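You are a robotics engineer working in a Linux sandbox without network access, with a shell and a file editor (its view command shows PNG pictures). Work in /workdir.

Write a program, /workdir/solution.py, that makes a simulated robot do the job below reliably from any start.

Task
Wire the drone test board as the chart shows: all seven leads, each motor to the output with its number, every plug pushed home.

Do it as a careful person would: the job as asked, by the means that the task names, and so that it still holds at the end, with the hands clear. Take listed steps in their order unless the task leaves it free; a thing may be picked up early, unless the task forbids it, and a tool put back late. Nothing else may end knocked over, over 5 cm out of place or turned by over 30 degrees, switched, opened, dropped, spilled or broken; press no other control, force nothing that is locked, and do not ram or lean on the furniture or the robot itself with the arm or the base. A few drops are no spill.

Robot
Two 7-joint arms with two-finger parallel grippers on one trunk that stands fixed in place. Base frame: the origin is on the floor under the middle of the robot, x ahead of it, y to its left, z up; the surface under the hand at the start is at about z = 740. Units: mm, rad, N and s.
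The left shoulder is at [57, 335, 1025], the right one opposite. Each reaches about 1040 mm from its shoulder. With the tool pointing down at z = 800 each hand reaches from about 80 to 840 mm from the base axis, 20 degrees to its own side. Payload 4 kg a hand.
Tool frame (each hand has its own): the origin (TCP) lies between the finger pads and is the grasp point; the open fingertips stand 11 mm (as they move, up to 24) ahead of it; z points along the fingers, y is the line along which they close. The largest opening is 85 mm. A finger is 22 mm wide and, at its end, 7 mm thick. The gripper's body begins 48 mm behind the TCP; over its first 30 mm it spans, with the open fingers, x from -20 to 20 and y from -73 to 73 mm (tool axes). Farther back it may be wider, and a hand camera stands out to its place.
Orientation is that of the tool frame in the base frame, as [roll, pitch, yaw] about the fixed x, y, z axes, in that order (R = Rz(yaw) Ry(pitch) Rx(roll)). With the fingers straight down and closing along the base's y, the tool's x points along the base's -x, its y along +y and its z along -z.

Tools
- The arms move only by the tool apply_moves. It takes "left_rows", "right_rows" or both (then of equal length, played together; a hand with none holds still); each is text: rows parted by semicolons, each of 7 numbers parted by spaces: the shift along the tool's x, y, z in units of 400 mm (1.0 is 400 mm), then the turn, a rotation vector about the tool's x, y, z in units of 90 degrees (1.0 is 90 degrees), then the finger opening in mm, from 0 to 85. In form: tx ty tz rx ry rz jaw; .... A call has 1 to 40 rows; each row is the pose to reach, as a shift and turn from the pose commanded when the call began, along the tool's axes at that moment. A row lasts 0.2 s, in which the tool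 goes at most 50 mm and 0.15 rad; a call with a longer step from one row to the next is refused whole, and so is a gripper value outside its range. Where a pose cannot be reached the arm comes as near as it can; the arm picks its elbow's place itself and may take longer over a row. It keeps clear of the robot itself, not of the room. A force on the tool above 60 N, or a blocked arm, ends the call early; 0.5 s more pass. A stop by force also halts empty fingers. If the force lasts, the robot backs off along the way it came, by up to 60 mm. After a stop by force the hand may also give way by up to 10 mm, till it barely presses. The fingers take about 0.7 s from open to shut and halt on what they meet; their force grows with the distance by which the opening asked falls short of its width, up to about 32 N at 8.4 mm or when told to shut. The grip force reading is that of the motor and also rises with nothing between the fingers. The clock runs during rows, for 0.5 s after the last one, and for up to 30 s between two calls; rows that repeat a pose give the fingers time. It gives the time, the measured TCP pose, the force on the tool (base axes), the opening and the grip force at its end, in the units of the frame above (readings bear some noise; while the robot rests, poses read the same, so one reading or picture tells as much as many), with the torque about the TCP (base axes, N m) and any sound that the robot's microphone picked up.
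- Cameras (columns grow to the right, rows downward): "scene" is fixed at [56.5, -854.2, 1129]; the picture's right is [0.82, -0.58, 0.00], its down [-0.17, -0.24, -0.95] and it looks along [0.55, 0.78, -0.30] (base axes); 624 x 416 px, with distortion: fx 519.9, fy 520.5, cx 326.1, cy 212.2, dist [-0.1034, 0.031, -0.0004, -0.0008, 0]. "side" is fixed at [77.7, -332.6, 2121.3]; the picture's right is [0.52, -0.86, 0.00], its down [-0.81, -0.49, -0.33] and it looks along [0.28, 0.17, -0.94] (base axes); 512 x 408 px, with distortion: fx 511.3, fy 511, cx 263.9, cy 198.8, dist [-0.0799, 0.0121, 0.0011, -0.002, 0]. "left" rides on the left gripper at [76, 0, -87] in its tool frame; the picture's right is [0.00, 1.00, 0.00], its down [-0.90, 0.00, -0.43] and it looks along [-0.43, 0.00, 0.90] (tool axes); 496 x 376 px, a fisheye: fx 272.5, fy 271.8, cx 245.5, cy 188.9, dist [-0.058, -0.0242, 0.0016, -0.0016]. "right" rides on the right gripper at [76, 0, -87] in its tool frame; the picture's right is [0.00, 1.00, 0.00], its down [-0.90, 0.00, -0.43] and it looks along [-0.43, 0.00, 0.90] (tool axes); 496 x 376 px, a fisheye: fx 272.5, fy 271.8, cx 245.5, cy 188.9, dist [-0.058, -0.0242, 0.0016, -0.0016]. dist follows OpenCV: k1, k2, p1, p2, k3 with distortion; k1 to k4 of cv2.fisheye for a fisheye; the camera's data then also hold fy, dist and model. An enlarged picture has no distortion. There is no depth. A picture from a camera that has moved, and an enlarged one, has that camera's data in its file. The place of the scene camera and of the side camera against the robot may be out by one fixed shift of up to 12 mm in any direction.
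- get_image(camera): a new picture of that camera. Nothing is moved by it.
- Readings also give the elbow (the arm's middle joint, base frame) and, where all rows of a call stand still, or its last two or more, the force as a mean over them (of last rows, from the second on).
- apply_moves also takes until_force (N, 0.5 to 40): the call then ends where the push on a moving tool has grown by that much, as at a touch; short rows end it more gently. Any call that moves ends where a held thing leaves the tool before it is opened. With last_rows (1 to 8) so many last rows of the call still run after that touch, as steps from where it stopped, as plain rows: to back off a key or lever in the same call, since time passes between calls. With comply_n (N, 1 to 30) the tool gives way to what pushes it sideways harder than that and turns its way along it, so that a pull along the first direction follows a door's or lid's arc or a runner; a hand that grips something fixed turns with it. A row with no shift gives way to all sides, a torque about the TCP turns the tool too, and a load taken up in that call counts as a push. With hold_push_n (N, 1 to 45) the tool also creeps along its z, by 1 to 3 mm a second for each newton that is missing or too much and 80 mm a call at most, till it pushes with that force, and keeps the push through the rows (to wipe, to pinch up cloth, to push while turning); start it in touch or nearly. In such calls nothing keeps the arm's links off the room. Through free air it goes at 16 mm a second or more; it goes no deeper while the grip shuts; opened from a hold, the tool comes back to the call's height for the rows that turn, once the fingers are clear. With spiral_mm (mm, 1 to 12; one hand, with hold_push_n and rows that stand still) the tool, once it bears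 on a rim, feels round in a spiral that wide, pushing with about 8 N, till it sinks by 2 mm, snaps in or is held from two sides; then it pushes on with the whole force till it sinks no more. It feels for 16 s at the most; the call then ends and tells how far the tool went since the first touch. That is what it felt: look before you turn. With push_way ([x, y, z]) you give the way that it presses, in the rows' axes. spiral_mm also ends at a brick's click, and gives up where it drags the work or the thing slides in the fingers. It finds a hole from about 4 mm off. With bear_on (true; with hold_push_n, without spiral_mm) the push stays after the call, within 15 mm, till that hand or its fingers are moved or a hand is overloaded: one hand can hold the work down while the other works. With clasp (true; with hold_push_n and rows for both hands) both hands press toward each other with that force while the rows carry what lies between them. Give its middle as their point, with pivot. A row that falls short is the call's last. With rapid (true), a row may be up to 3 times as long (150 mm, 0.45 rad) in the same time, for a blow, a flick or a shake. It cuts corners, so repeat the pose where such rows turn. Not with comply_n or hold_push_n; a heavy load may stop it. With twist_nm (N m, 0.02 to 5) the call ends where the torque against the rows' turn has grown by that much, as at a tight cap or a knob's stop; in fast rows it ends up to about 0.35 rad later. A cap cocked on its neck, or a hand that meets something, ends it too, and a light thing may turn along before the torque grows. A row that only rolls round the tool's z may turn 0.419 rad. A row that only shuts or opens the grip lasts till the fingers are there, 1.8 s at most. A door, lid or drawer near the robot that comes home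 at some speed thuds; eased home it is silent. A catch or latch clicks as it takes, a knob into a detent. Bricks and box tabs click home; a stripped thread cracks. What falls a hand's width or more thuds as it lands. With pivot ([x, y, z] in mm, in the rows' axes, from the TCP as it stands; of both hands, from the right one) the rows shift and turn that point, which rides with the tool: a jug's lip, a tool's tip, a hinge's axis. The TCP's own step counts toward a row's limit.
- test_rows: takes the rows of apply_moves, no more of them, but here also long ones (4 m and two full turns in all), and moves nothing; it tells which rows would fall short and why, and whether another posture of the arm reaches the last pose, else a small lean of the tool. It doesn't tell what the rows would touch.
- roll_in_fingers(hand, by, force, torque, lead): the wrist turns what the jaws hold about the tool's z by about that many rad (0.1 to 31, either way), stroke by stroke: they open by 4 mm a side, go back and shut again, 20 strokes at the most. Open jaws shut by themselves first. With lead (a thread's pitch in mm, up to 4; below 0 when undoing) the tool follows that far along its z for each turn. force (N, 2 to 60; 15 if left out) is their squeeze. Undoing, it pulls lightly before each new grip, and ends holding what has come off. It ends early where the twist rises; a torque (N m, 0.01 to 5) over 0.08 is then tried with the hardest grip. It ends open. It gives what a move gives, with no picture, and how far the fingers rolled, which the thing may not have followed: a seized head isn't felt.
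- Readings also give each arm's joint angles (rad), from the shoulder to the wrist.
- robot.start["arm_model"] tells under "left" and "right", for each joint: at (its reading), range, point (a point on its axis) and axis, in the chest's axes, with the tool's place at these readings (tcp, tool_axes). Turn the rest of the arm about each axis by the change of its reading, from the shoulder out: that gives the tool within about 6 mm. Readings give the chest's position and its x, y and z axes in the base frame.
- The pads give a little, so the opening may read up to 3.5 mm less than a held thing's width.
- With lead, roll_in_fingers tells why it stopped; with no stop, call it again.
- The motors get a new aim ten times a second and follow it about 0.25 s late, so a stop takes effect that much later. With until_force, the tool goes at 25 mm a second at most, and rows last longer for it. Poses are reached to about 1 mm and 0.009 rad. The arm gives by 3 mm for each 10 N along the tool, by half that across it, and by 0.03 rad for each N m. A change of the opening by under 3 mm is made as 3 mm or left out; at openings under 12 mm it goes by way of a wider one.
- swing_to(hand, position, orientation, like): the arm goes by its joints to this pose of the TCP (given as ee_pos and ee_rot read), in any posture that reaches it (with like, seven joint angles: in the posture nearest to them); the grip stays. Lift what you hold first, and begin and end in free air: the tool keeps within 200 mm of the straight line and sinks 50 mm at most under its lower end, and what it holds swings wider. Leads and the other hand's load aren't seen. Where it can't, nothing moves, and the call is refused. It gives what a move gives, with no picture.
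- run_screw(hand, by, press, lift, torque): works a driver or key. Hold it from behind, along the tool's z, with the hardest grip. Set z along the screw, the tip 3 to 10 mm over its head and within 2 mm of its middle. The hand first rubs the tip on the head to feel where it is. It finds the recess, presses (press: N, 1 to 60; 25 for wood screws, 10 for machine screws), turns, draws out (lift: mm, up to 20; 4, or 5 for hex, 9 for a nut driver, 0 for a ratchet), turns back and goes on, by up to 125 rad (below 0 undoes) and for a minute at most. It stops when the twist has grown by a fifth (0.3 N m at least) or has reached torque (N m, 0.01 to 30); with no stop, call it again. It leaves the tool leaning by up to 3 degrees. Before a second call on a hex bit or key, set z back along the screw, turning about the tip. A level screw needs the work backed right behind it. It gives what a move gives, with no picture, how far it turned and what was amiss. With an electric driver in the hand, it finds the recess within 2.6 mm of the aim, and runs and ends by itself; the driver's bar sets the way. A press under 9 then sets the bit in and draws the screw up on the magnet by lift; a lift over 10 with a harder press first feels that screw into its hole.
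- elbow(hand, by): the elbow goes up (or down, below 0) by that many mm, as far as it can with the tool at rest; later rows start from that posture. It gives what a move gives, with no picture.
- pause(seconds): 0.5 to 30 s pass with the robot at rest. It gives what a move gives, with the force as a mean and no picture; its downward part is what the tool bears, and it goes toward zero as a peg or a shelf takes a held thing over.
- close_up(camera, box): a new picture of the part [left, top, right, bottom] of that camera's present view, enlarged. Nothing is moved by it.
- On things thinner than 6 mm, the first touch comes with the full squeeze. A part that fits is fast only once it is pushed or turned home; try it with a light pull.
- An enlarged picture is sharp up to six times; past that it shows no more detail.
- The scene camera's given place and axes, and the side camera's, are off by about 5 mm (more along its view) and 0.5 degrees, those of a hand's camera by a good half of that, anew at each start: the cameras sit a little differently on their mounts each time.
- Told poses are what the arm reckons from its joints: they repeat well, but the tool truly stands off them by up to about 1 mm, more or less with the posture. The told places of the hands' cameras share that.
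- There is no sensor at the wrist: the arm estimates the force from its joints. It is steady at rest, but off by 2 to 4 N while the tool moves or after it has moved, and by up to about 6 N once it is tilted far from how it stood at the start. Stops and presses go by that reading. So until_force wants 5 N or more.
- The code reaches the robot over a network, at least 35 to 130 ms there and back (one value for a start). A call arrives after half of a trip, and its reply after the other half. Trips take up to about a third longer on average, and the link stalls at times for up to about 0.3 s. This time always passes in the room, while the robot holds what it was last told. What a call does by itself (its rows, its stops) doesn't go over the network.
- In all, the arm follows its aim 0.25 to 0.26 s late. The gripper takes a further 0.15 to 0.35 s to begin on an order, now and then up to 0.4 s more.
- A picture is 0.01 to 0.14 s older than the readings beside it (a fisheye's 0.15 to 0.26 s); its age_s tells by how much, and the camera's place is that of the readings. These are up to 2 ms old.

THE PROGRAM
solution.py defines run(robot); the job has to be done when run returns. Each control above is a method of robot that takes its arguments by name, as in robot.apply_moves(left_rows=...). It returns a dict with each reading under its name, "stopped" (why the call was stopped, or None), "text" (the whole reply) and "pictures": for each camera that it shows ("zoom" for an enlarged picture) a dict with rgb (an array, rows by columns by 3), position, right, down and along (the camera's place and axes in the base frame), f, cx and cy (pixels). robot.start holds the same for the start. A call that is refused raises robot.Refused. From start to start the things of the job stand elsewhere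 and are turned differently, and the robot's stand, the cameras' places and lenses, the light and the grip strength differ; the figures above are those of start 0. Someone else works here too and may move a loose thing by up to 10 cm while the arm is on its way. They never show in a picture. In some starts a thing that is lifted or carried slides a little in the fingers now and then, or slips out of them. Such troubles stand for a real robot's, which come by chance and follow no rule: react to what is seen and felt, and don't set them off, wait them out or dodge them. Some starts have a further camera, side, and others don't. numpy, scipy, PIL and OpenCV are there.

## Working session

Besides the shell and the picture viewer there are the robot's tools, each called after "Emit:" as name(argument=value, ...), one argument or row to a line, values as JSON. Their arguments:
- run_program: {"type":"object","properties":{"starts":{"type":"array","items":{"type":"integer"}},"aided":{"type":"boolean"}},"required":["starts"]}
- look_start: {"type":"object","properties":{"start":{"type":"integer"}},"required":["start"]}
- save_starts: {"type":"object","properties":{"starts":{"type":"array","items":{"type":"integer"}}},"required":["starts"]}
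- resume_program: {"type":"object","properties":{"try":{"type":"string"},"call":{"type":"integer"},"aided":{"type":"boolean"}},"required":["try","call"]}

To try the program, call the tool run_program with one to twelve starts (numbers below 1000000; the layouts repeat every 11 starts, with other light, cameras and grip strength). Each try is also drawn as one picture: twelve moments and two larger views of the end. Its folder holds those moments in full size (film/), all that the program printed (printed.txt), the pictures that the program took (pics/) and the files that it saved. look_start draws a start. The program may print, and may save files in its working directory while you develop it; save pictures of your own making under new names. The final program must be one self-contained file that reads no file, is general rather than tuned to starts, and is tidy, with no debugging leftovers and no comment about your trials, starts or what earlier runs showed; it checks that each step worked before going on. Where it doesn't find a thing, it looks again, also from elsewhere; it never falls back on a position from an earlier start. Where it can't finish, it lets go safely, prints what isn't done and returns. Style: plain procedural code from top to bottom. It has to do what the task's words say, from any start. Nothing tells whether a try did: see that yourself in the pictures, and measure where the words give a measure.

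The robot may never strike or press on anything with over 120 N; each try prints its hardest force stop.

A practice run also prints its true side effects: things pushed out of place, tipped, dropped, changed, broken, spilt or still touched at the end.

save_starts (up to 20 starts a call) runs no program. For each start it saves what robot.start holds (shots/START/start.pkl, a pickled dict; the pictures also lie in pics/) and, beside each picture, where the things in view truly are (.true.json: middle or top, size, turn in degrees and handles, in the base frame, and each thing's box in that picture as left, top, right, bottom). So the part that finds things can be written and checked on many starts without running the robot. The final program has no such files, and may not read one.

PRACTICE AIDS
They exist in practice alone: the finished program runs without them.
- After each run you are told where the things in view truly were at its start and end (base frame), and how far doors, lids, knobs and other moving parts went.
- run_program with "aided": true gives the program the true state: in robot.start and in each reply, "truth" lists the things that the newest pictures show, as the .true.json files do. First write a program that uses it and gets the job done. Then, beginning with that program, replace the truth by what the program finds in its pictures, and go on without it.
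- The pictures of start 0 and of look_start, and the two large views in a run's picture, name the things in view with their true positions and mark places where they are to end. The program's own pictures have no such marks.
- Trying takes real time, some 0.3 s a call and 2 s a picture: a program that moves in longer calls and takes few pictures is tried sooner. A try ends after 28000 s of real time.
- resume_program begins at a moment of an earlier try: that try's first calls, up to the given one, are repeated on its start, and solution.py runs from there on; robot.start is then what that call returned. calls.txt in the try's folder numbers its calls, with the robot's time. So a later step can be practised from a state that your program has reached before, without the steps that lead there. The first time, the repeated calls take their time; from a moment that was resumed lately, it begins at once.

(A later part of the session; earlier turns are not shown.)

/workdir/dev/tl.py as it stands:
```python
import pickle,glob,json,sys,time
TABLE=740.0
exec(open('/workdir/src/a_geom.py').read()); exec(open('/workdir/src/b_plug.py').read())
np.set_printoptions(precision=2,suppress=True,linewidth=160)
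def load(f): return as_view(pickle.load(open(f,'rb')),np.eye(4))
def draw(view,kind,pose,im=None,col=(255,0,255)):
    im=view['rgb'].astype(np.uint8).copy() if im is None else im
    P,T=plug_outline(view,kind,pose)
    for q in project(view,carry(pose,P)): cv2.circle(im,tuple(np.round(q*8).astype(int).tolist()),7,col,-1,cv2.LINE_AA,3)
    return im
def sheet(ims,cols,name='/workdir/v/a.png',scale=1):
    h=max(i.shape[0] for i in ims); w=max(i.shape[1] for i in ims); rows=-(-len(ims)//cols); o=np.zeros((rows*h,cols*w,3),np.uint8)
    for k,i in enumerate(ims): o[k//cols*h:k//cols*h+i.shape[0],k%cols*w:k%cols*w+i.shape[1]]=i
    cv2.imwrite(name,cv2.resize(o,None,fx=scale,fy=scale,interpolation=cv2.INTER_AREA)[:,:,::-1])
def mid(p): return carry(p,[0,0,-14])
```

```bash
cd /workdir; cat src/e_task.py src/z_debug.py
```

```text
# ---------------------------------------------------------------- taking a lead up
# A plug is pushed in from the plugging grip: the fingers on its narrow sides, the tool leaning by LEAN
# from its axis so that the cable passes the gripper and the camera sees the pins. A lying plug can't
# be gripped so; a hanging one can. So one hand lifts the lead and the hands take turns at its hanging end.

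LEAN = 32.0
PLUGGING_GRIP = inverse(frame([0, 0, -19], turn(Y, -LEAN)) @ frame([0, 0, -13]))
FINGER_REACH = 23.0


def on_board(rig, point, margin=0.0):
    return bool(np.all(abs(carry(inverse(rig.board), point)[:2]) < BOARD_HALF + margin))


def lying_plugs(rig, kind, hand):
    """What may be plugs of this kind on the table under a hand's camera, as (score, pose) pairs."""
    view = look(rig, hand)
    poses = [lying(kind, view["pose"][:3, 3] + [80, 0, 0], rig.table, a) for a in range(0, 360, 12)]
    return [(score, plug) for score, plug in search_plug(view, kind, poses, Z, 300, 0.8, cable=22, count=10)
            if score > 0.22 and not on_board(rig, middle(plug))]


def finger_room(rig, view, kind, plug):
    """How much of the table beside a lying plug, where the fingers go, is taken up by something else."""
    half = PLUGS[kind]["body"][1] / 2
    along, across = np.meshgrid(np.arange(-26, -1.0), np.r_[half + 2:half + 13, -half - 12:-half - 1])
    points = carry(plug, np.dstack([0 * along, across, along]))
    points[..., 2] = rig.table + 3
    free = colour_maps(sample(view["rgb"], project(view, points)), table_tints(view["rgb"]))["table"]
    return float(np.mean(free < 0.3))


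def pick_up(rig, kind):
    """Finds a lead of this kind on the table and lifts it by one plug."""
    rig.jaw.update(left=85, right=85)
    move(rig, {hand: [rest_pose(hand)] for hand in HANDS})
    found = [(score, plug, hand) for hand in HANDS for score, plug in lying_plugs(rig, kind, hand)
             if SIDE[hand] * (middle(plug)[1] - rig.board[1, 3]) > 0]
    found.sort(key=lambda f: middle(f[1])[0] / 400 - f[0])
    for _, guess, hand in found:
        place = middle(guess)
        rig.jaw[hand] = PLUGS[kind]["body"][1] + 12
        move(rig, {hand: [frame([*place[:2], rig.table + 105], DOWN)]}, settle=2)
        view = look(rig, hand, place, 60)
        (score, rough), = search_plug(view, kind, [lying(kind, place, rig.table, a) for a in range(0, 360, 10)], Z, 20, 1.6, cable=16)
        plug, share = fit_plug([view], kind, rough, rough, [1.0, 4, 4, 10, 5, 5])
        crowded = finger_room(rig, view, kind, plug)
        note(rig, "lying", view, kind, plug, score=score, share=share, crowded=crowded, band=band_side(view, plug))
        if score < 0.25 or share < 0.4 or (kind == "red" and band_side(view, plug) > 0):
            continue
        degrees = wrap(heading(plug[:3, 2]) - 180)
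        axes = turn(Z, degrees) @ DOWN
        grasp = frame([*middle(plug)[:2], rig.table + FINGER_REACH + (5.2 if crowded > 0.03 else 2)], axes)
        move(rig, {hand: [shifted(grasp, 16 * Z)]})
        move(rig, {hand: [grasp]}, step=8, until_force=8)
        width = set_jaw(rig, hand, 0)
        if abs(width - PLUGS[kind]["body"][1]) > 3:
            set_jaw(rig, hand, PLUGS[kind]["body"][1] + 12)
            move(rig, {hand: [shifted(grasp, 100 * Z)]})
            raise Trouble("the fingers missed the plug")
        rig.held[hand] = "flat"
        back = -unit(plug[:3, 2] * [1, 1, 0])
        move(rig, {hand: [shifted(grasp, 40 * Z), shifted(grasp, 170 * Z + 60 * back), shifted(grasp, 325 * Z + 70 * back)]}, step=35, settle=0)
        move(rig, {hand: [frame([450, SIDE[hand] * 390, rig.table + 350], turn(Z, -SIDE[hand] * 90) @ DOWN)]}, settle=0)
        return
    raise Trouble(f"no {kind} lead is to be seen")


def facing(hand):
    """The axes of a hanging plug that this hand can take from its own side."""
    return turn(Z, -SIDE[hand] * 90) @ DOWN


def showing_pose(rig, hand):
    """Where a hand holds its plug so that the lead's other plug hangs in front of the board."""
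    if isinstance(rig.held[hand], str):
        return frame([445, SIDE[hand] * 70, rig.table + 345], facing(hand))
    way = turn(Z, -SIDE[hand] * 45) @ X
    axes = turn(np.cross(Z, way), 80) @ facing(OTHER[hand]) @ turn(Y, 180)
    return plug_at(hanging_place(rig, OTHER[hand]) + 75 * way + 248 * Z, axes) @ inverse(PLUGGING_GRIP)


def hanging_place(rig, hand):
    return np.array([445, SIDE[hand] * 30, rig.table + 90])


def grasp_pose(plug, back=0.0):
    return plug @ inverse(PLUGGING_GRIP) @ frame([0, 0, -back])


def spot_hanging(view, expected, kind, radius):
    """The rough pose of a plug that hangs near an expected one, or None."""
    (score, rough), = search_plug(view, kind, [spun(expected, a) for a in range(-60, 91, 30)], Z, radius, 1.4)
    return plug_at(middle(rough), expected[:3, :3]) if score > 0.12 else None


def watch_hanging(rig, hand, expected):
    """Waits till the hanging plug has stopped swinging; gives a view of it and its rough pose."""
    seconds, misses = 4.0, 0
    for _ in range(10):
        wait(rig, seconds)
        views = []
        for _ in range(3):
            views.append(look(rig, hand, middle(expected), 66))
            time.sleep(0.2)
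        spots = [spot_hanging(view, expected, rig.kind, 60) for view in views]
        if any(spot is None for spot in spots):
            note(rig, "miss", views[0], rig.kind, expected)
            seconds, misses = 3.0, misses + 1
            if misses > 2:
                break
            continue
        swing = np.linalg.norm(np.ptp([middle(spot) for spot in spots], axis=0))
        note(rig, "hanging", views[2], rig.kind, spots[2], swing=swing)
        if swing < 2.5:
            return views[2], spots[2]
        seconds = float(np.clip(3 * np.log(swing / 1.5), 1, 8))
    raise Trouble("the hanging plug is not to be made out")


def measure_hanging(rig, hand, expected):
    """The pose of the hanging plug, from views from two sides and a closer one from where it is gripped."""
    kind = rig.kind
    view, rough = watch_hanging(rig, hand, expected)
    move(rig, {hand: [grasp_pose(spun(rough, SIDE[hand] * 28), 72)]}, settle=2)
    views = [view, look(rig, hand, middle(rough), 42)]
    second = spot_hanging(views[1], rough, kind, 20)
    centre = middle(rough) if second is None else crossing(views, [middle(rough), middle(second)])
    starts = [spun(plug_at(centre + lift * Z, rough[:3, :3]), a) for a in range(-60, 91, 30) for lift in (0, 3)]
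    plug, share = max((fit_plug(views, kind, start, start, [4, 4, 4, 3, 3, 15], (3, 2, 1.2, 0.6)) for start in starts),
                      key=lambda fit: fit[1])
    note(rig, "second", views[1], kind, plug, share=share, band=band_side(views[1], plug))
    move(rig, {hand: [grasp_pose(plug, 55)]}, settle=2)
    views.append(look(rig, hand, middle(plug), 34))
    plug, share = fit_plug(views, kind, plug, plug, [2, 2, 2, 2, 2, 6])
    note(rig, "closer", views[2], kind, plug, share=share)
    if share < 0.6:
        raise Trouble("the hanging plug's pose is not to be made out")
    return plug


def plug_in_hand(rig, hand, view):
    """Measures anew how a hand holds its plug, which may have slid between the pads."""
    at = view["told"] @ inverse(rig.seat[hand])
    rough = search_held(view, rig.kind, at @ rig.held[hand])
    plug, share = fit_plug([view], rig.kind, rough, rough, [0.15, 0.7, 1, 0.5, 0.15, 0.3], (1, 0.7, 0.5, 0.4), held=True)
    note(rig, "held", view, rig.kind, plug, share=share, moved=inverse(at @ rig.held[hand]) @ plug, grip=inverse(at @ PLUGGING_GRIP) @ plug)
    rig.held[hand] = inverse(at) @ plug


def take_hanging(rig, hand):
    """This hand takes the plug that hangs from the other hand, in the plugging grip."""
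    holder = OTHER[hand]
    expected = plug_at(hanging_place(rig, hand), facing(hand))
    rig.jaw[hand] = 60
    move(rig, {holder: [showing_pose(rig, holder)], hand: [grasp_pose(expected, 85)]}, step=35, ease=5)
    plug = measure_hanging(rig, hand, expected)
    move(rig, {hand: [grasp_pose(plug, 25), grasp_pose(plug)]}, step=20)
    grip = inverse(tool(rig, hand)) @ plug
    width = set_jaw(rig, hand, 0)
    if abs(width - PLUGS[rig.kind]["body"][1]) > 1.2:
        raise Trouble("the fingers missed the hanging plug")
    rig.held[hand] = plug_at(middle(grip) * [1, 0, 1], turn(Y, np.degrees(np.arctan2(grip[0, 2], grip[2, 2]))))
    plug_in_hand(rig, hand, look(rig, hand, middle(tool(rig, hand) @ grip), 30))


def let_hang(rig, hand):
    """This hand lets its plug go, low down, while the other hand takes over holding the lead up."""
    holder = OTHER[hand]
    goal = showing_pose(rig, holder)
    low = frame([450, SIDE[hand] * 150, rig.table + 150], facing(hand))
    move(rig, {holder: [shifted(between(tool(rig, holder), goal, 0.5), 20 * X), goal],
               hand: [shifted(low, [0, SIDE[hand] * 20, 70]), low]})
    set_jaw(rig, hand, 60)
    rig.held[hand] = None
    move(rig, {hand: [shifted(low, [0, SIDE[hand] * 40, 40])]}, settle=0)


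# ---------------------------------------------------------------- plugging in

def over(rig, hand, socket, height):
    """The tool's pose that holds its plug straight over a socket, the tip that high above it."""
    return shifted(socket, (PLUGS[rig.kind]["nose"] + height) * Z) @ inverse(rig.held[hand])


def side_by_side(rig):
    """From the hand-over, both hands come side by side with their plugs pointing down."""
    move(rig, {hand: [grasp_pose(frame([x, SIDE[hand] * 88, rig.table + z], turn(Z, -SIDE[hand] * degrees) @ DOWN))
                      for x, z, degrees in ((460, 170, 90), (475, 200, 45), (510, 210, 0))] for hand in HANDS}, settle=0)


def force(rig, hand):
    return np.array(rig.reading[hand + "_force"])


def push_in(rig, hand, name):
    kind = rig.kind
    nose = PLUGS[kind]["nose"]
    socket = socket_pose(rig.board, name)
    move(rig, {hand: [over(rig, hand, socket, 12)]}, step=25, settle=2)
    view = look(rig, hand, socket[:3, 3] + 25 * Z, 40)
    plug_in_hand(rig, hand, view)
    seen, share = board_in_view(view, rig.board, [name], np.array([1, 1, 0.7, 0.1, 0.1, 0.3]), (1.5, 1, 0.6, 0.4))
    note(rig, "socket", view, name, seen, share=share, off=socket_pose(seen, name)[:3, 3] - socket[:3, 3])
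    if share > 0.6:
        socket = socket_pose(seen, name)

    def tip():
        return carry(tool(rig, hand) @ rig.held[hand], [0, 0, nose]) - socket[:3, 3]

    move(rig, {hand: [over(rig, hand, socket, 2)]}, step=10)
    idle = force(rig, hand)
    inch(rig, hand, Z * 0.5 - tip())
    note(rig, "above", tip=tip())
    shift, felt = -Z * 8 - tip(), False
    for step in range(16):
        inch(rig, hand, shift, rows=2)
        push = force(rig, hand) - idle
        note(rig, "push", tip=tip(), force=push)
        if "snap" in rig.reading["text"]:
            rig.seated.add(name)
            break
        if push[2] > 36:
            break
        if push[2] > 9 and tip()[2] > -3.2 and not felt:
            felt = True
            at = tool(rig, hand)
            play(rig, {hand: at}, {hand: [at] * 3}, hold_push_n=12, spiral_mm=4, push_way=[float(v) for v in at[:3, :3].T @ -Z])
            push = force(rig, hand) - idle
            note(rig, "spiral", tip=tip(), force=push)
        shift = 0.2 * push * [1, 1, 0] - 4.5 * Z
    for _ in range(3):
        push = force(rig, hand) - idle
        if push[2] > 5:
            inch(rig, hand, push * [0.2, 0.2, 0.7] + [0.08 * push[2], 0, 0], rows=2)
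    note(rig, "eased", tip=tip(), force=force(rig, hand) - idle)
    if name not in rig.seated:
        raise Trouble("no click")
    set_jaw(rig, hand, PLUGS[kind]["body"][1] + 14)
    rig.held[hand] = None
    at = tool(rig, hand)
    move(rig, {hand: [at @ frame([0, 0, -45]), shifted(at @ frame([0, 0, -130]), 50 * Z)]}, settle=0)


def wire_lead(rig, pair):
    rig.kind = kind = SOCKETS[pair[0]][0]
    pick_up(rig, kind)
    first = next(hand for hand in HANDS if rig.held[hand] is not None)
    take_hanging(rig, OTHER[first])
    let_hang(rig, first)
    take_hanging(rig, first)
    side_by_side(rig)
    inner, outer = sorted(pair, key=lambda name: (abs(SOCKETS[name][2]), -SOCKETS[name][1]))
    waiter = "left" if SOCKETS[outer][2] >= 0 else "right"
    hand = OTHER[waiter]
    socket = socket_pose(rig.board, inner)
    aside = shifted(socket, [-25, SIDE[waiter] * 170, 0])
    move(rig, {hand: [over(rig, hand, socket, 150), over(rig, hand, socket, 45)],
               waiter: [over(rig, waiter, aside, 150), over(rig, waiter, aside, 60)]}, settle=0)
    push_in(rig, hand, inner)
    move(rig, {hand: [rest_pose(hand)]}, settle=0)
    move(rig, {waiter: [over(rig, waiter, socket_pose(rig.board, outer), 45)]}, settle=0)
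    push_in(rig, waiter, outer)
    note(rig, "done " + str(pair))


def start_up(robot):
    rig = SimpleNamespace(robot=robot, reading=robot.start, jaw={"left": 85, "right": 85}, seated=set(),
                          held={"left": None, "right": None}, mount={"left": np.eye(4), "right": np.eye(4)}, lens={}, seat={})
    for hand in HANDS:
        rig.lens[hand] = look(rig, hand)
        rig.seat[hand] = inverse(tool(rig, hand)) @ rig.lens[hand]["told"]
    return rig


def run(robot):
    rig = start_up(robot)
    turn_wrists_over(rig)
    measure_board(rig)
    for pair in CHART:
        wire_lead(rig, pair)
    move(rig, {hand: [rest_pose(hand)] for hand in HANDS})

# ======== development hooks
import pickle, traceback
np.set_printoptions(precision=2, suppress=True, linewidth=200)
LOG = open("log.txt", "w", buffering=1); NOTE = [0]; CALLS = [0]; TRUTH = [[]]
def log(*a): print(*a, file=LOG)
def fmt(v):
    if isinstance(v, np.ndarray) and v.shape == (4, 4): return str(np.round(np.r_[v[:3, 3], np.degrees(rotvec(v[:3, :3]))], 1))
    return str(np.round(v, 2)) if isinstance(v, (float, np.floating, np.ndarray)) else str(v)
def note(rig, what, view=None, kind=None, pose=None, **kw):
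    s = "t=%.1f c=%d %s " % (rig.reading["t"], CALLS[0], what)
    if view is not None:
        NOTE[0] += 1; name = "n%03d_%s" % (NOTE[0], what); s = name[:4] + " " + s + str(kind) + " "
        im = view["rgb"].astype(np.uint8)
        pickle.dump(dict(view=dict(view, rgb=cv2.imencode(".png", im)[1]), kind=kind, pose=pose, kw=kw, board=rig.board, seat=rig.seat, table=getattr(rig, "table", 740)), open(name + ".pkl", "wb"))
        if pose is not None and kind in PLUGS:
            s += "at %s axis %s yaw %.0f " % (np.round(middle(pose), 1), pose[:3, 2], heading(pose[:3, 1]) - 90)
            T = [t for t in TRUTH[0] if "plug" in t["name"] and np.linalg.norm(t["centre"] - middle(pose)) < 14]
            if T: s += "TRUE %s tilt %s/%.0f " % (np.round(carry(inverse(pose), T[0]["centre"]) + [0, 0, 13], 1), T[0].get("tilt"), np.degrees(np.arccos(abs(pose[2, 2]))))
    log(s + " ".join("%s=%s" % (k, fmt(v)) for k, v in kw.items()))
class Spy:
    def __init__(s, robot): s.robot = robot; s.start = robot.start; s.Refused = robot.Refused
    def __getattr__(s, name):
        def call(**kw):
            CALLS[0] += 1
            try: r = getattr(s.robot, name)(**kw)
            except s.Refused as e: log("  refused", name, e); raise
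            if r.get("truth"): TRUTH[0] = r["truth"]
            if "left_ee_pos" in r:
                hs = [h for h in HANDS if h + "_rows" in kw or kw.get("hand") == h]
                o = {k: v for k, v in kw.items() if "rows" not in k and k not in ("push_way", "like", "orientation")}
                log("  c%d t=%.1f %s %s" % (CALLS[0], r["t"], name[:5], o or ""), " | ".join("%s %s q=%s F=%s w=%.1f" % (h[0], np.round(r[h + "_ee_pos"], 1), np.round(r[h + "_joint angles"][3:], 1), r[h + "_force"], r[h + "_gripper_width"]) for h in hs))
                for l in r["text"].split("\n"):
                    if l and not l.startswith(("t:", "left_", "right_", "chest", "left joints allow", "right joints allow", "truth")): log("     >>", l[:200])
            return r
        return call
real_run = run
def run(robot):
    t0 = time.time()
    try: real_run(Spy(robot))
    except Exception as e: log(traceback.format_exc()); print("FAILED", repr(e))
    print("real %.0f s" % (time.time() - t0))
```

```bash
cd /workdir; ls runs | tail -20; ls dev; cat dev/notes.py; cat dev/k2.py; cat dev/k3.py; cat dev/x1.py; cat dev/kin.py
```

```text
012_start3
012_start4
013_start0
013_start1
013_start2
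013_start3
014_start0
014_start1
014_start2
014_start3
015_start0
015_start1
015_start2
015_start3
016_start0
016_start1
016_start2
016_start3
016_start4
016_start5
base.py
base2.py
boardcal.py
bundle.pkl
bundle.py
bundle2.py
col.py
dims.py
dims2.py
exp7.py
k2.py
k3.py
kin.py
like.py
mont.py
notes.py
raw.py
survey.py
t1.py
t2.py
t3.py
t4.py
t5.py
t6.py
t7.py
tl.py
tri.py
x1.py
x2.py
exec(open('/workdir/dev/tl.py').read()); exec(open('/workdir/src/c_board.py').read())
def loadn(f):
    d=pickle.load(open(f,'rb')); d['view']['rgb']=cv2.imdecode(d['view']['rgb'],1).astype(np.float32); return d
def picture(f):
    d=loadn(f); v=d['view']; im=v['rgb'].astype(np.uint8).copy()
    if d['pose'] is not None:
        if d['kind'] in PLUGS: draw(v,d['kind'],d['pose'],im)
        else:
            for q in project(v,carry(d['pose'],socket_outlines([d['kind']])[0])): cv2.circle(im,tuple(np.round(q*8).astype(int).tolist()),7,(0,255,255),-1,cv2.LINE_AA,3)
    cv2.putText(im,f.split('/')[-2][:3]+f.split('/')[-2][9:]+' '+f.split('/')[-1][:-4],(4,18),0,0.6,(255,0,0),2); return im
if __name__=='__main__':
    cols,scale=int(sys.argv[1]),float(sys.argv[2]); F=[]
    for a in sys.argv[3:]:
        run,ns=a.split(':'); run=run.replace('_','_start')
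        for n in ns.split(','): F+=glob.glob('/workdir/runs/%s/n%03d_*.pkl'%(run,int(n)))
    sheet([picture(f) for f in F],cols,scale=scale)
exec(open('/workdir/dev/kin.py').read().split("if __name__")[0]); kunit=None
for f in 'a_geom b_plug c_board d_robot e_task'.split(): exec(open('/workdir/src/%s.py'%f).read())
np.set_printoptions(precision=1,suppress=True,linewidth=200)
print(np.array(AM['left']['range']).T)
rig=SimpleNamespace(table=740.,held={'left':'flat','right':'flat'},kind='red',board=frame([605,-50,776]))
def solve(h,T,s):
    q=ik(h,T[:3,3],T[:3,:3],rad(s),q0=[-0.72,0.86,-1.55,1.8,0.87,1.41,2.1]); return None if q is None else flip(q)
def show(name,h,T):
    print('%-10s %s'%(name,h[0]),' | '.join('%d %s'%(s,(lambda q:'--' if q is None else np.array2string(q[[0,1,2,3,4,5,6]]))(solve(h,T,s))) for s in (45,65,85)))
def swivel(h,q):
    p,R,P,A=fk(h,q); s=np.array([60,335 if h=='left' else -335,1025.]); w=p-309.5*R[:,2]; n=unit(w-s); up=unit(Z-n*n[2]); out=np.cross(up,n)*(1 if h=='left' else -1); e=P[3]-s
    return np.degrees(np.arctan2(e@out,e@up))
if __name__=='__main__':
  print('like swivel',swivel('left',ELBOW_OUT),swivel('right',ELBOW_OUT))
  for h in HANDS:
    rig.held[h]='flat'; show('rest',h,rest_pose(h)); show('showflat',h,showing_pose(rig,h))
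    e=plug_at(hanging_place(rig,h),facing(h))
    show('watch',h,grasp_pose(e,85)); show('second',h,grasp_pose(spun(e,SIDE[h]*28),72)); show('grasp',h,grasp_pose(e)); show('grasp-30',h,grasp_pose(spun(e,-SIDE[h]*30)))
    rig.held[h]=PLUGGING_GRIP; show('show2',h,showing_pose(rig,h))
    for x,z,d in ((460,170,90),(475,200,45),(510,210,0)): show('sbs%d'%d,h,grasp_pose(frame([x,SIDE[h]*88,740+z],turn(Z,-SIDE[h]*d)@DOWN)))
    for n in (('OUT 1','MOTOR 3','USB','MOTOR 2') if h=='left' else ('OUT 3','MOTOR 1','LAN','MOTOR 4')): show(n,h,over(rig,h,socket_pose(rig.board,n),0))
    show('wait',h,over(rig,h,shifted(socket_pose(rig.board,'LAN' if h=='left' else 'USB'),[-25,SIDE[h]*170,0]),60))
exec(open('/workdir/dev/k2.py').read().split("if __name__=='__main__':\n  print")[0])
h='left'
def show2(w,tilt,yaw=90,reach=75,high=248):
    way=turn(Z,-SIDE[h]*w)@X; axes=turn(np.cross(Z,way),tilt)@turn(Z,SIDE[h]*yaw)@DOWN@turn(Y,180)
    return plug_at(hanging_place(rig,OTHER[h])+reach*way+high*Z,axes)@inverse(PLUGGING_GRIP)
g=grasp_pose(plug_at(hanging_place(rig,h),facing(h)))
for w in (30,45,60,90):
  for tilt in (60,80,100,120):
    T=show2(w,tilt); out=[]
    for s in (50,65,80):
        Q=[solve(h,between(g,T,a),s) for a in np.linspace(0,1,7)]
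        out.append('--' if any(q is None for q in Q) else 'min %.2f end %s'%(min(-q[5] for q in Q),Q[-1][3:]))
    print(w,tilt,'toolz',T[:3,2],'toolx',T[:3,0],' | '.join(out))

def run(robot):
    rig = start_up(robot)
    turn_wrists_over(rig)
    measure_board(rig)
    log(fmt(rig.board), [fmt(m) for m in rig.mount.values()])
    k = int(robot.start["left_ee_pos"][0] * 10) % 4
    k = {5399: 0, 4730: 1, 4739: 2, 5049: 3}.get(int(round(robot.start["left_ee_pos"][0] * 10)), k)
    wire_lead(rig, CHART[[0, 2, 5, 6][k]])
    for hand in HANDS: move(rig, {hand: [rest_pose(hand)]})
import numpy as np,pickle
from scipy.spatial.transform import Rotation as Rot
d=pickle.load(open('/workdir/shots/0/start.pkl','rb')); AM=d['arm_model']; CH=np.array(d['chest position'])
def rot(ax,a):
    K=np.array([[0,-ax[2],ax[1]],[ax[2],0,-ax[0]],[-ax[1],ax[0],0]]); return np.eye(3)+np.sin(a)*K+(1-np.cos(a))*K@K
def Rx(a): return rot([1,0,0],a)
def Ry(a): return rot([0,1,0],a)
def Rz(a): return rot([0,0,1],a)
def fk(h,q):
    m=AM[h]; R=np.eye(3); t=np.zeros(3); P=[];A=[]
    for i in range(7):
        ax=np.array(m['axis'][i]); ax/=np.linalg.norm(ax); p=np.array(m['point'][i])
        P.append(R@p+t+CH); A.append(R@ax)
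        r=rot(ax,q[i]-m['at'][i]); t=t+R@(p-r@p); R=R@r
    return R@np.array(m['tcp'])+t+CH, R@np.array(m['tool_axes']).T, np.array(P), np.array(A)
def elbow_for(h,p,R,sw):
    s=np.array([60,335 if h=='left' else -335,1025.]); w=p-309.5*R[:,2]; L=np.linalg.norm(w-s); n=(w-s)/L
    a=(420.8**2-314.3**2+L*L)/(2*L)
    if abs(a)>420.8: return None
    up=np.array([0,0,1.])-n*n[2]; up/=np.linalg.norm(up); out=np.cross(up,n)*(1 if h=='left' else -1)
    return s+a*n+np.sqrt(420.8**2-a*a)*(up*np.cos(sw)+out*np.sin(sw))
def ik(h,p,R,sw,q0=None):
    p=np.array(p,float); e=elbow_for(h,p,R,sw)
    if e is None: return None
    q=np.array(AM[h]['at'] if q0 is None else q0,float)
    for it in range(200):
        p1,R1,P,A=fk(h,q)
        J=np.vstack([np.cross(A,p1-P).T,300*A.T,0.05*np.c_[np.cross(A[:3],P[3]-P[:3]).T,np.zeros((3,4))]])
        err=np.r_[p-p1,300*Rot.from_matrix(R@R1.T).as_rotvec(),0.05*(e-P[3])]
        dq=np.linalg.solve(J.T@J+20*np.eye(7),J.T@err); dq*=min(1,0.3/np.abs(dq).max()); q+=dq
        if np.abs(dq).max()<1e-4: break
    if q[5]<0: q[4]+=np.pi;q[5]*=-1;q[6]+=np.pi
    return (q+np.pi)%(2*np.pi)-np.pi
def flip(q):
    q=q.copy(); q[4]+=np.pi;q[5]*=-1;q[6]+=np.pi; return (q+np.pi)%(2*np.pi)-np.pi
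D=np.diag([-1.,1,-1]); rad=np.radians
if __name__=='__main__':
    np.set_printoptions(precision=2,suppress=True,linewidth=150)
    phi=rad(32)
    def show(name,h,p,R):
        print(name,h,p,' | '.join('%d: %s'%(s,(lambda q:'--' if q is None else np.array2string(flip(q)[3:]))(ik(h,p,R,rad(s)))) for s in (30,55,80)))
    for h,sg in (('left',1),('right',-1)):
        for y in (260,0,-350):
            show('taker',h,[480,y,830],Rz(-sg*rad(90))@D@Ry(-phi))
            for psi in (60,90):
                show('holdG%d'%psi,h,[550,y,1070],Ry(-rad(psi))@Rz(-sg*rad(90))@D@Ry(-phi))
            show('holdR',h,[480,y+sg*70,1085],Rz(-sg*rad(90))@D)
        for p in ([645,-107,810],[540,-52,810],[645,75,810],[540,250,810]) if h=='left' else ([645,-180,810],[540,-180,810],[645,0,810],[540,-350,810]):
            show('ins',h,p,D@Ry(-phi))
        for p in ([420,sg*200,765],[420,sg*420,765],[780,sg*300,765]):
            show('pick',h,p,D)
```

View /workdir/v/a.png

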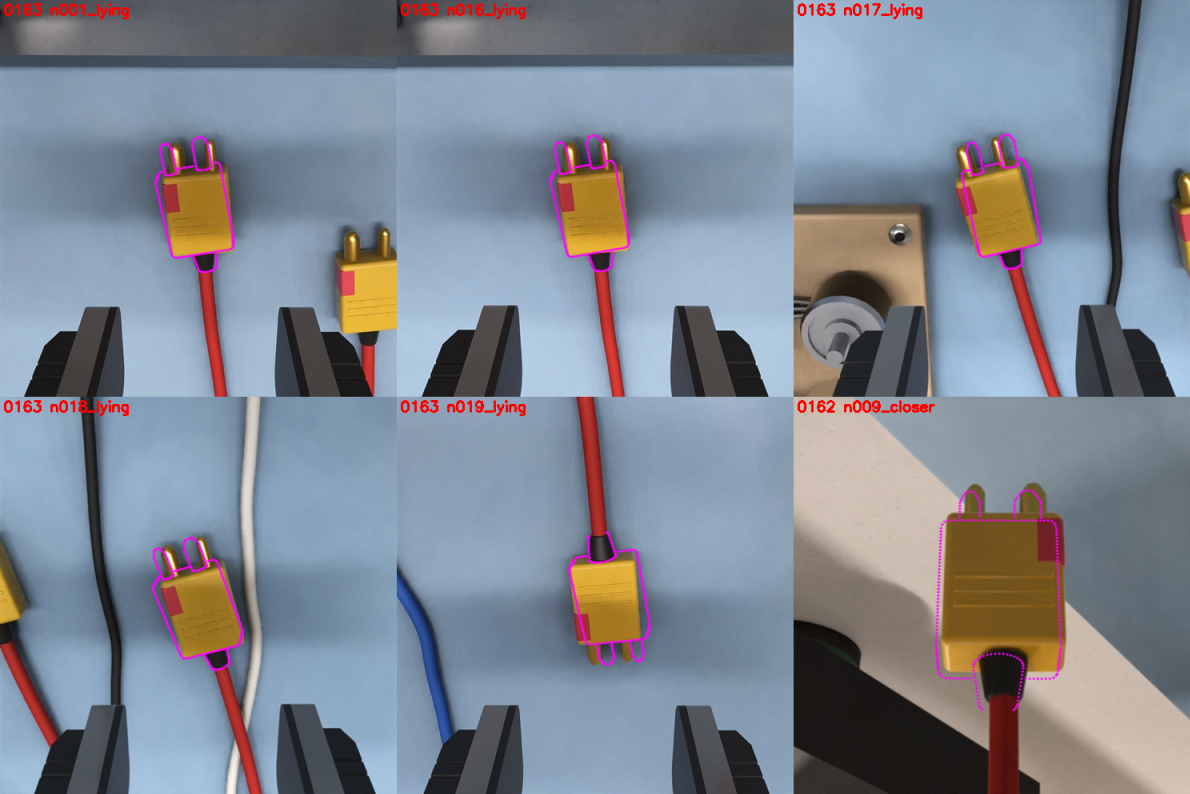

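View /workdir/start0/pics/000_side.png

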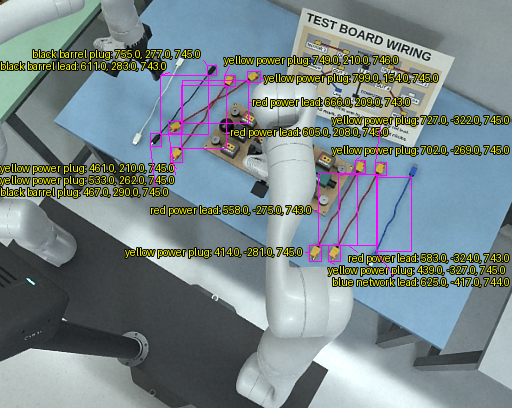

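```bash
cd /workdir; tail -62 runs/016_start0/log.txt | cut -c1-220; echo; tail -32 runs/016_start4/log.txt | cut -c1-220
```

```text
  c113 t=219.0 apply  l [444.4  33.7 847.9] q=[ 1.9 -2.  -0.8  0.2] F=[-0.8, 1.3, 0.3] w=21.3
n019 t=219.0 c=114 held red at [443.7  27.4 831.5] axis [-0.    0.02 -1.  ] yaw -91 TRUE [-0.4  1.3  0.5] tilt 1/1 share=0.92 moved=[ 0.1 -0.3  0.3  0.1  0.1 -0. ] grip=[ 0.  -0.3  0.2  0.1 -0.  -0. ]
  c115 t=223.5 apply  l [ 489.6  -67.1 1079.5] q=[ 2.1 -0.5 -0.4  0.8] F=[-1.1, -0.5, -1.5] w=21.3 | r [ 450.8 -150.6  891.2] q=[ 1.8 -2.4 -1.1  0.5] F=[1.1, 0.3, 0.6] w=21.3
  c116 t=224.8 apply  r [ 450.8 -150.6  891.3] q=[ 1.8 -2.4 -1.1  0.5] F=[1.0, 0.1, 0.2] w=59.9
  c117 t=226.2 apply  r [ 450.  -190.2  930.4] q=[ 1.8 -2.5 -1.2  0.6] F=[-0.6, 0.7, 0.8] w=59.9
  c118 t=228.8 apply  l [ 489.9  -68.3 1080.7] q=[ 2.1 -0.5 -0.4  0.8] F=[-1.4, -0.9, -0.7] w=21.3 | r [446.  -81.5 918.2] q=[ 1.9 -2.6 -0.7  0.7] F=[2.6, 0.0, 0.0] w=59.9
  c119 t=233.3 pause {'seconds': 4.0} 
n020 t=233.3 c=122 hanging red at [416.4 -25.7 830.5] axis [ 0.  0. -1.] yaw 90 swing=41.65
  c123 t=243.0 pause {'seconds': 8.0} 
n021 t=243.0 c=126 hanging red at [433.6 -33.6 830.5] axis [ 0.  0. -1.] yaw 90 TRUE [ 7.4 -1.4 -6.5] tilt 3/0 swing=0.0
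  c127 t=246.2 apply  r [412.  -74.  907.8] q=[ 2.2 -2.6 -0.2  0.1] F=[2.5, 0.0, -1.5] w=59.9
n022 t=246.2 c=128 second red at [434.6 -42.3 837.4] axis [-0.05  0.03 -1.  ] yaw -241 TRUE [-0.9 -1.   0.4] tilt 3/3 share=0.88 band=0.71
  c129 t=250.5 apply  r [454.3 -74.8 897.9] q=[ 1.6 -2.5 -1.1  1.1] F=[3.7, 0.4, 0.9] w=59.9
n023 t=250.5 c=130 closer red at [434.4 -42.5 837.3] axis [-0.05  0.03 -1.  ] yaw -241 TRUE [-0.9 -1.3  0.3] tilt 4/3 share=0.89
  c131 t=252.4 apply  r [439.1 -48.4 853.4] q=[ 1.7 -2.5 -1.   1.1] F=[3.4, 0.3, 0.0] w=59.9
  c132 t=253.8 apply  r [439.  -48.4 853.3] q=[ 1.7 -2.5 -1.   1.1] F=[3.5, 0.1, 0.0] w=21.3
n024 t=253.8 c=133 held red at [433.3 -44.  837.2] axis [-0.05  0.02 -1.  ] yaw -241 TRUE [-2.3 -2.1  0.3] tilt 4/3 share=0.89 moved=[-0.1 -0.2  0.1 -0.5 -0.   0. ] grip=[ 0.2 -0.2  0.5 -0.5  0.1  0. ]
  c134 t=259.8 apply  l [485.9  91.1 976.9] q=[ 2.  -2.3 -0.5 -0.9] F=[-2.0, 0.3, -0.3] w=20.7 | r [485.6 -91.  975.4] q=[ 2.  -2.6 -0.4 -0.7] F=[0.4, 1.5, -1.2] w=20.7
  c135 t=261.2 apply  l [503.5  88.6 982. ] q=[ 1.9 -2.2 -0.8 -1.4] F=[-2.0, -0.3, -1.6] w=21.3 | r [503.2 -88.5 980.6] q=[ 1.9 -2.4 -0.6 -1.3] F=[-0.3, 1.3, 0.7] w=20.7
  c136 t=263.6 apply  l [626.3 175.9 874.5] q=[ 1.9 -1.9 -0.4 -1.4] F=[-1.0, -0.4, -0.4] w=21.3 | r [652.    6.8 861.3] q=[ 1.5 -2.3 -0.6 -1.3] F=[0.3, 0.2, -0.1] w=20.7
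  c137 t=265.4 apply  r [652.3   7.2 828.6] q=[ 1.5 -2.3 -0.5 -1.3] F=[-0.2, 1.0, -0.3] w=20.7
n025 t=265.4 c=138 held red at [659.1   7.1 812.1] axis [-0.   -0.01 -1.  ] yaw -0 TRUE [ 0.1 -0.1  1.1] tilt 0/0 share=0.88 moved=[-0.  -0.1  0.2  0.  -0.  -0. ] grip=[ 0.1 -0.2  0.7 -0.5  0.1  0. ]
n026 t=265.4 c=138 socket OUT 3 share=0.85 off=[1.06 0.32 0.22]
  c139 t=266.9 apply  r [653.8   6.6 819.4] q=[ 1.5 -2.3 -0.5 -1.4] F=[0.7, 1.1, -0.1] w=20.7
  c140 t=267.6 apply  r [652.    6.2 817.3] q=[ 1.5 -2.3 -0.5 -1.4] F=[0.7, 1.0, -0.6] w=20.7
t=267.6 c=140 above tip=[-1.17 -0.62  0.26]
  c141 t=268.6 apply  r [652.2   7.2 816.3] q=[ 1.5 -2.3 -0.5 -1.4] F=[-5.2, -1.8, 9.6] w=20.7
t=268.6 c=141 push tip=[-0.97  0.31 -0.74] force=[-5.9 -2.9  9.7]
  c142 t=278.7 apply {'hold_push_n': 12, 'spiral_mm': 4} r [648.2   3.5 811.7] q=[ 1.6 -2.1 -0.2 -1.7] F=[1.6, 1.2, 1.4] w=20.7
     >> the right tool went since the first touch: [-4.0, -3.8, -4.4]
     >> stopped in row 3 (right hand): it sank and bears again, or is held from two sides; the commanded pose is now the measured one
t=278.7 c=142 spiral tip=[-0.98 -0.09 -4.35] force=[0.9 0.1 1.5]
  c143 t=279.7 apply  r [648.1   3.4 811.7] q=[ 1.6 -2.1 -0.2 -1.7] F=[-0.1, -0.5, 7.4] w=20.7
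t=279.7 c=143 push tip=[-0.99 -0.11 -4.32] force=[-0.8 -1.6  7.5]
  c144 t=280.6 apply  r [648.    3.4 811.7] q=[ 1.7 -2.1 -0.2 -1.7] F=[-2.2, -1.7, 13.0] w=20.7
t=280.6 c=144 push tip=[-0.97 -0.14 -4.29] force=[-2.9 -2.8 13.1]
  c145 t=281.6 apply  r [647.8   3.3 811.6] q=[ 1.7 -2.1 -0.2 -1.7] F=[-3.3, -2.0, 18.1] w=20.7
t=281.6 c=145 push tip=[-0.97 -0.16 -4.32] force=[-4.  -3.1 18.2]
  c146 t=282.6 apply  r [647.7   3.2 811.5] q=[ 1.7 -2.1 -0.1 -1.7] F=[-4.7, -2.5, 24.1] w=20.7
t=282.6 c=146 push tip=[-0.83 -0.06 -4.34] force=[-5.4 -3.6 24.2]
  c147 t=283.5 apply  r [647.6   3.3 811.5] q=[ 1.7 -2.1 -0.1 -1.8] F=[-6.0, -2.7, 29.3] w=20.7
t=283.5 c=147 push tip=[-0.8   0.18 -4.29] force=[-6.7 -3.8 29.4]
  c148 t=284.5 apply  r [647.6   3.4 811.1] q=[ 1.7 -2.1 -0.1 -1.8] F=[-5.3, -3.1, 35.2] w=20.7
t=284.5 c=148 push tip=[-0.52  0.41 -4.59] force=[-6.  -4.2 35.3]
  c149 t=285.4 apply  r [648.4   3.  809.1] q=[ 1.7 -2.1 -0.1 -1.8] F=[-1.7, -2.0, 36.8] w=20.7
t=285.4 c=149 push tip=[ 0.49  0.11 -6.52] force=[-2.4 -3.1 36.9]
  c150 t=286.4 apply  r [649.3   3.6 808.9] q=[ 1.7 -2.1 -0.1 -1.7] F=[7.3, 4.7, 1.5] w=20.7
t=286.4 c=150 eased tip=[ 0.53  0.42 -7.  ] force=[6.6 3.6 1.6]
Traceback (most recent call last):
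  File "solution.py", line 926, in run
    try: real_run(Spy(robot))
         ~~~~~~~~^^^^^^^^^^^^
  File "solution.py", line 885, in run
    wire_lead(rig, pair)
    ~~~~~~~~~^^^^^^^^^^^
  File "solution.py", line 864, in wire_lead
    push_in(rig, hand, inner)
    ~~~~~~~^^^^^^^^^^^^^^^^^^
  File "solution.py", line 842, in push_in
    raise Trouble("no click")
<run_path>.Trouble: no click


  c47 t=102.6 pause {'seconds': 4.0} 
n006 t=102.6 c=50 hanging red at [426.4 -30.7 829.9] axis [ 0.  0. -1.] yaw 90 swing=32.65
  c51 t=112.2 pause {'seconds': 8.0} 
n007 t=112.2 c=54 hanging red at [433.6 -32.9 829.9] axis [ 0.  0. -1.] yaw 90 TRUE [ 7.1 -1.4 -4.1] tilt 4/0 swing=0.0
  c55 t=115.4 apply  r [412.9 -72.7 907.4] q=[ 2.2 -2.2 -0.3 -0.3] F=[0.6, -0.6, -0.6] w=60.1
n008 t=115.4 c=56 second red at [434.4 -39.  834.3] axis [-0.05  0.03 -1.  ] yaw -242 TRUE [ 1.2 -0.1  0.3] tilt 4/4 share=0.85 band=0.76
  c57 t=119.9 apply  r [454.5 -72.7 894.6] q=[ 1.6 -2.4 -1.2  1. ] F=[0.2, 0.0, 0.2] w=60.1
n009 t=119.9 c=58 closer red at [434.3 -39.3 834.4] axis [-0.06  0.03 -1.  ] yaw -242 TRUE [ 1.  -0.3  0.3] tilt 3/4 share=0.88
  c59 t=121.8 apply  r [438.3 -46.4 849.5] q=[ 1.7 -2.3 -1.1  0.9] F=[-0.7, -0.7, 2.1] w=60.1
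  c60 t=123.2 apply  r [438.3 -46.4 849.6] q=[ 1.7 -2.3 -1.1  0.9] F=[-0.7, -0.7, 2.2] w=20.7
n010 t=123.2 c=61 held red at [432.9 -38.1 833.7] axis [-0.06  0.03 -1.  ] yaw -242 TRUE [ 2.7 -1.  -0.5] tilt 4/4 share=0.75 moved=[ 0.1  0.7  1.8 -0.5  0.  -0.1] grip=[-0.3  0.7  1.3 -0.5  0.  -0.1]
  c62 t=126.1 apply  l [471.8  32.3 994.2] q=[ 2.1 -1.6 -0.8  0.5] F=[-0.6, -1.3, -0.2] w=20.7 | r [451.9 -76.2 905.4] q=[ 1.8 -2.3 -1.   0.7] F=[-1.7, 0.7, -1.0] w=0.0
     >> stopped in row 12 (right hand): the held thing left the tool; the commanded pose is now the measured one
Traceback (most recent call last):
  File "solution.py", line 926, in run
    try: real_run(Spy(robot))
         ~~~~~~~~^^^^^^^^^^^^
  File "solution.py", line 885, in run
    wire_lead(rig, pair)
    ~~~~~~~~~^^^^^^^^^^^
  File "solution.py", line 856, in wire_lead
    side_by_side(rig)
    ~~~~~~~~~~~~^^^^^
  File "solution.py", line 792, in side_by_side
    move(rig, {hand: [grasp_pose(frame([x, SIDE[hand] * 88, rig.table + z], turn(Z, -SIDE[hand] * degrees) @ DOWN))
    ~~~~^^^^^^^^^^^^^^^^^^^^^^^^^^^^^^^^^^^^^^^^^^^^^^^^^^^^^^^^^^^^^^^^^^^^^^^^^^^^^^^^^^^^^^^^^^^^^^^^^^^^^^^^^^^
  File "solution.py", line 520, in move
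    raise Trouble("a move was stopped: " + rig.reading["stopped"])
<run_path>.Trouble: a move was stopped: stopped in row 12 (right hand): the held thing left the tool; the commanded pose is now the measured one
```

```bash
cd /workdir; python3 dev/k2.py; head -30 runs/016_start0/calls.txt | cut -c1-200
```

```text
[[-3.1 -2.2 -3.1  0.  -3.1 -2.  -3.1]
 [ 3.1  2.2  3.1  2.5  3.1  2.   3.1]]
like swivel 59.81171379521704 59.83310102298793
rest       l 45 [-0.7  0.7 -1.2  1.6 -2.4 -1.3 -0.7] | 65 [-0.7  0.9 -1.5  1.6 -2.2 -1.5 -0.9] | 85 [-0.7  1.1 -1.8  1.6 -2.  -1.8 -1. ]
showflat   l 45 [-0.   0.6 -1.2  1.3 -2.5 -1.6  0.5] | 65 [-0.1  0.8 -1.6  1.2 -2.3 -1.8  0.3] | 85 [-0.   1.  -1.9  1.3 -2.1 -2.   0.2]
watch      l 45 [-0.5  0.8 -1.2  1.9 -2.8 -0.6  0.9] | 65 [-0.6  1.  -1.5  1.9 -2.3 -0.8  0.4] | 85 [-0.6  1.3 -1.7  1.9 -2.  -1.1  0.2]
second     l 45 [-0.5  0.7 -1.3  2.2 -1.9 -0.5 -0.5] | 65 [-0.5  1.  -1.6  2.2 -1.7 -0.8 -0.7] | 85 [-0.5  1.2 -1.8  2.2 -1.6 -1.1 -0.8]
grasp      l 45 [-0.3  0.9 -1.1  2.  -2.5 -0.4  0.6] | 65 [-0.4  1.1 -1.4  1.9 -2.  -0.7  0.2] | 85 [-0.4  1.4 -1.6  1.9 -1.8 -1.   0.1]
grasp-30   l 45 [-0.2  1.  -1.   1.6 -2.9 -0.9  1.4] | 65 [-0.3  1.2 -1.3  1.6 -2.5 -1.   1.1] | 85 [-0.3  1.4 -1.6  1.6 -2.2 -1.2  0.9]
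show2      l 45 [-0.4  0.8 -1.2  2.1  0.5 -0.4 -0.5] | 65 [-0.5  1.  -1.5  2.1 -0.2 -0.4  0.4] | 85 [-0.5  1.3 -1.7  2.1 -0.7 -0.5  1.1]
sbs90      l 45 [-0.6  0.8 -1.2  1.8 -2.8 -0.7  0.9] | 65 [-0.6  1.  -1.5  1.8 -2.4 -0.9  0.5] | 85 [-0.6  1.2 -1.8  1.8 -2.1 -1.1  0.3]
sbs45      l 45 [-0.6  0.7 -1.5  2.1 -2.  -0.7 -0.7] | 65 [-0.6  0.9 -1.7  2.1 -1.8 -1.  -0.9] | 85 [-0.5  1.1 -1.9  2.1 -1.7 -1.3 -0.9]
sbs0       l 45 [-0.2  0.7 -1.4  1.9 -1.8 -1.2 -1.7] | 65 [-0.2  0.9 -1.6  1.9 -1.7 -1.5 -1.8] | 85 [-0.1  1.2 -1.9  1.9 -1.5 -1.8 -1.8]
OUT 1      l 45 [ 0.4  1.2 -0.9  1.2 -1.7 -1.1 -1.6] | 65 [ 0.4  1.3 -1.2  1.2 -1.4 -1.3 -1.6] | 85 [ 0.3  1.5 -1.5  1.2 -1.1 -1.5 -1.5]
MOTOR 3    l 45 [ 0.   1.  -0.9  1.6 -1.5 -1.  -1.7] | 65 [-0.1  1.2 -1.3  1.6 -1.3 -1.2 -1.6] | 85 [-0.1  1.4 -1.5  1.6 -1.1 -1.5 -1.5]
USB        l 45 [ 0.4  1.1 -0.9  1.5 -1.6 -1.1 -1.9] | 65 [ 0.4  1.3 -1.2  1.5 -1.4 -1.4 -1.9] | 85 [ 0.3  1.5 -1.5  1.5 -1.1 -1.7 -1.8]
MOTOR 2    l 45 [ 0.   1.  -1.   2.  -1.4 -1.1 -2. ] | 65 [-0.1  1.2 -1.3  2.  -1.3 -1.4 -2. ] | 85 [-0.1  1.4 -1.6  2.  -1.2 -1.7 -1.9]
wait       l 45 [-0.3  0.8 -1.2  2.1 -1.5 -1.  -1.9] | 65 [-0.3  1.1 -1.5  2.1 -1.4 -1.3 -1.9] | 85 [-0.3  1.3 -1.7  2.1 -1.3 -1.7 -1.8]
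rest       r 45 [-0.7  0.7 -1.2  1.6 -2.4 -1.3 -0.7] | 65 [-0.7  0.9 -1.5  1.6 -2.2 -1.5 -0.9] | 85 [-0.7  1.1 -1.8  1.6 -2.  -1.8 -1. ]
showflat   r 45 [-0.   0.6 -1.2  1.3 -2.5 -1.6  0.5] | 65 [-0.1  0.8 -1.6  1.2 -2.3 -1.8  0.3] | 85 [-0.   1.  -1.9  1.3 -2.1 -2.   0.2]
watch      r 45 [-0.5  0.8 -1.2  1.9 -2.8 -0.6  0.9] | 65 [-0.6  1.  -1.5  1.9 -2.3 -0.8  0.4] | 85 [-0.6  1.3 -1.7  1.9 -2.  -1.1  0.2]
second     r 45 [-0.5  0.7 -1.3  2.2 -1.9 -0.5 -0.5] | 65 [-0.5  1.  -1.6  2.2 -1.7 -0.8 -0.7] | 85 [-0.5  1.2 -1.8  2.2 -1.6 -1.1 -0.8]
grasp      r 45 [-0.3  0.9 -1.1  2.  -2.5 -0.4  0.6] | 65 [-0.4  1.1 -1.4  1.9 -2.  -0.7  0.2] | 85 [-0.4  1.4 -1.6  1.9 -1.8 -1.   0.1]
grasp-30   r 45 [-0.2  1.  -1.   1.6 -2.9 -0.9  1.4] | 65 [-0.3  1.2 -1.3  1.6 -2.5 -1.   1.1] | 85 [-0.3  1.4 -1.6  1.6 -2.2 -1.2  0.9]
show2      r 45 [-0.4  0.8 -1.2  2.1  0.5 -0.4 -0.5] | 65 [-0.5  1.  -1.5  2.1 -0.2 -0.4  0.4] | 85 [-0.5  1.3 -1.7  2.1 -0.7 -0.5  1.1]
sbs90      r 45 [-0.6  0.8 -1.2  1.8 -2.8 -0.7  0.9] | 65 [-0.6  1.  -1.5  1.8 -2.4 -0.9  0.5] | 85 [-0.6  1.2 -1.8  1.8 -2.1 -1.1  0.3]
sbs45      r 45 [-0.6  0.7 -1.5  2.1 -2.  -0.7 -0.7] | 65 [-0.6  0.9 -1.7  2.1 -1.8 -1.  -0.9] | 85 [-0.5  1.1 -1.9  2.1 -1.7 -1.3 -0.9]
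sbs0       r 45 [-0.2  0.7 -1.4  1.9 -1.8 -1.2 -1.7] | 65 [-0.2  0.9 -1.6  1.9 -1.7 -1.5 -1.8] | 85 [-0.1  1.2 -1.9  1.9 -1.5 -1.8 -1.8]
OUT 3      r 45 [ 0.2  1.1 -0.9  1.5 -1.6 -1.  -1.7] | 65 [ 0.1  1.3 -1.2  1.5 -1.3 -1.3 -1.6] | 85 [ 0.1  1.5 -1.5  1.5 -1.1 -1.5 -1.5]
MOTOR 1    r 45 [-0.2  1.  -1.   1.8 -1.4 -0.9 -1.7] | 65 [-0.3  1.2 -1.3  1.8 -1.3 -1.2 -1.6] | 85 [-0.4  1.4 -1.6  1.8 -1.1 -1.5 -1.5]
LAN        r 45 [ 0.2  1.  -1.   1.8 -1.5 -1.1 -2. ] | 65 [ 0.1  1.2 -1.3  1.8 -1.3 -1.4 -1.9] | 85 [ 0.1  1.4 -1.6  1.8 -1.2 -1.7 -1.8]
MOTOR 4    r 45 [-0.2  0.9 -1.   2.1 -1.3 -1.  -2. ] | 65 [-0.3  1.2 -1.3  2.1 -1.2 -1.3 -1.9] | 85 [-0.4  1.4 -1.6  2.1 -1.2 -1.6 -1.8]
wait       r 45 [-0.6  0.8 -1.2  2.2 -1.4 -0.9 -1.8] | 65 [-0.7  1.  -1.5  2.2 -1.4 -1.2 -1.7] | 85 [-0.6  1.3 -1.7  2.2 -1.3 -1.6 -1.6]
1 0.1 s get_image
2 0.2 s get_image
3 13.2 s swing_to
4 24.4 s swing_to
5 26.6 s apply_moves
6 26.6 s get_image
7 30.3 s apply_moves
8 30.4 s get_image
9 34.6 s apply_moves
10 34.7 s get_image
11 37.8 s apply_moves
12 37.9 s get_image
13 40.7 s apply_moves
14 44.1 s apply_moves
15 44.2 s get_image
16 48.5 s apply_moves
17 48.5 s get_image
18 51.6 s apply_moves
19 51.6 s get_image
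20 54.9 s apply_moves
21 56.3 s apply_moves
22 56.4 s get_image
23 57.0 s get_image
24 59.7 s apply_moves
25 59.8 s close_up
26 61.7 s apply_moves
27 63.2 s apply_moves
28 64.4 s apply_moves
29 67.4 s apply_moves
30 70.5 s apply_moves
```

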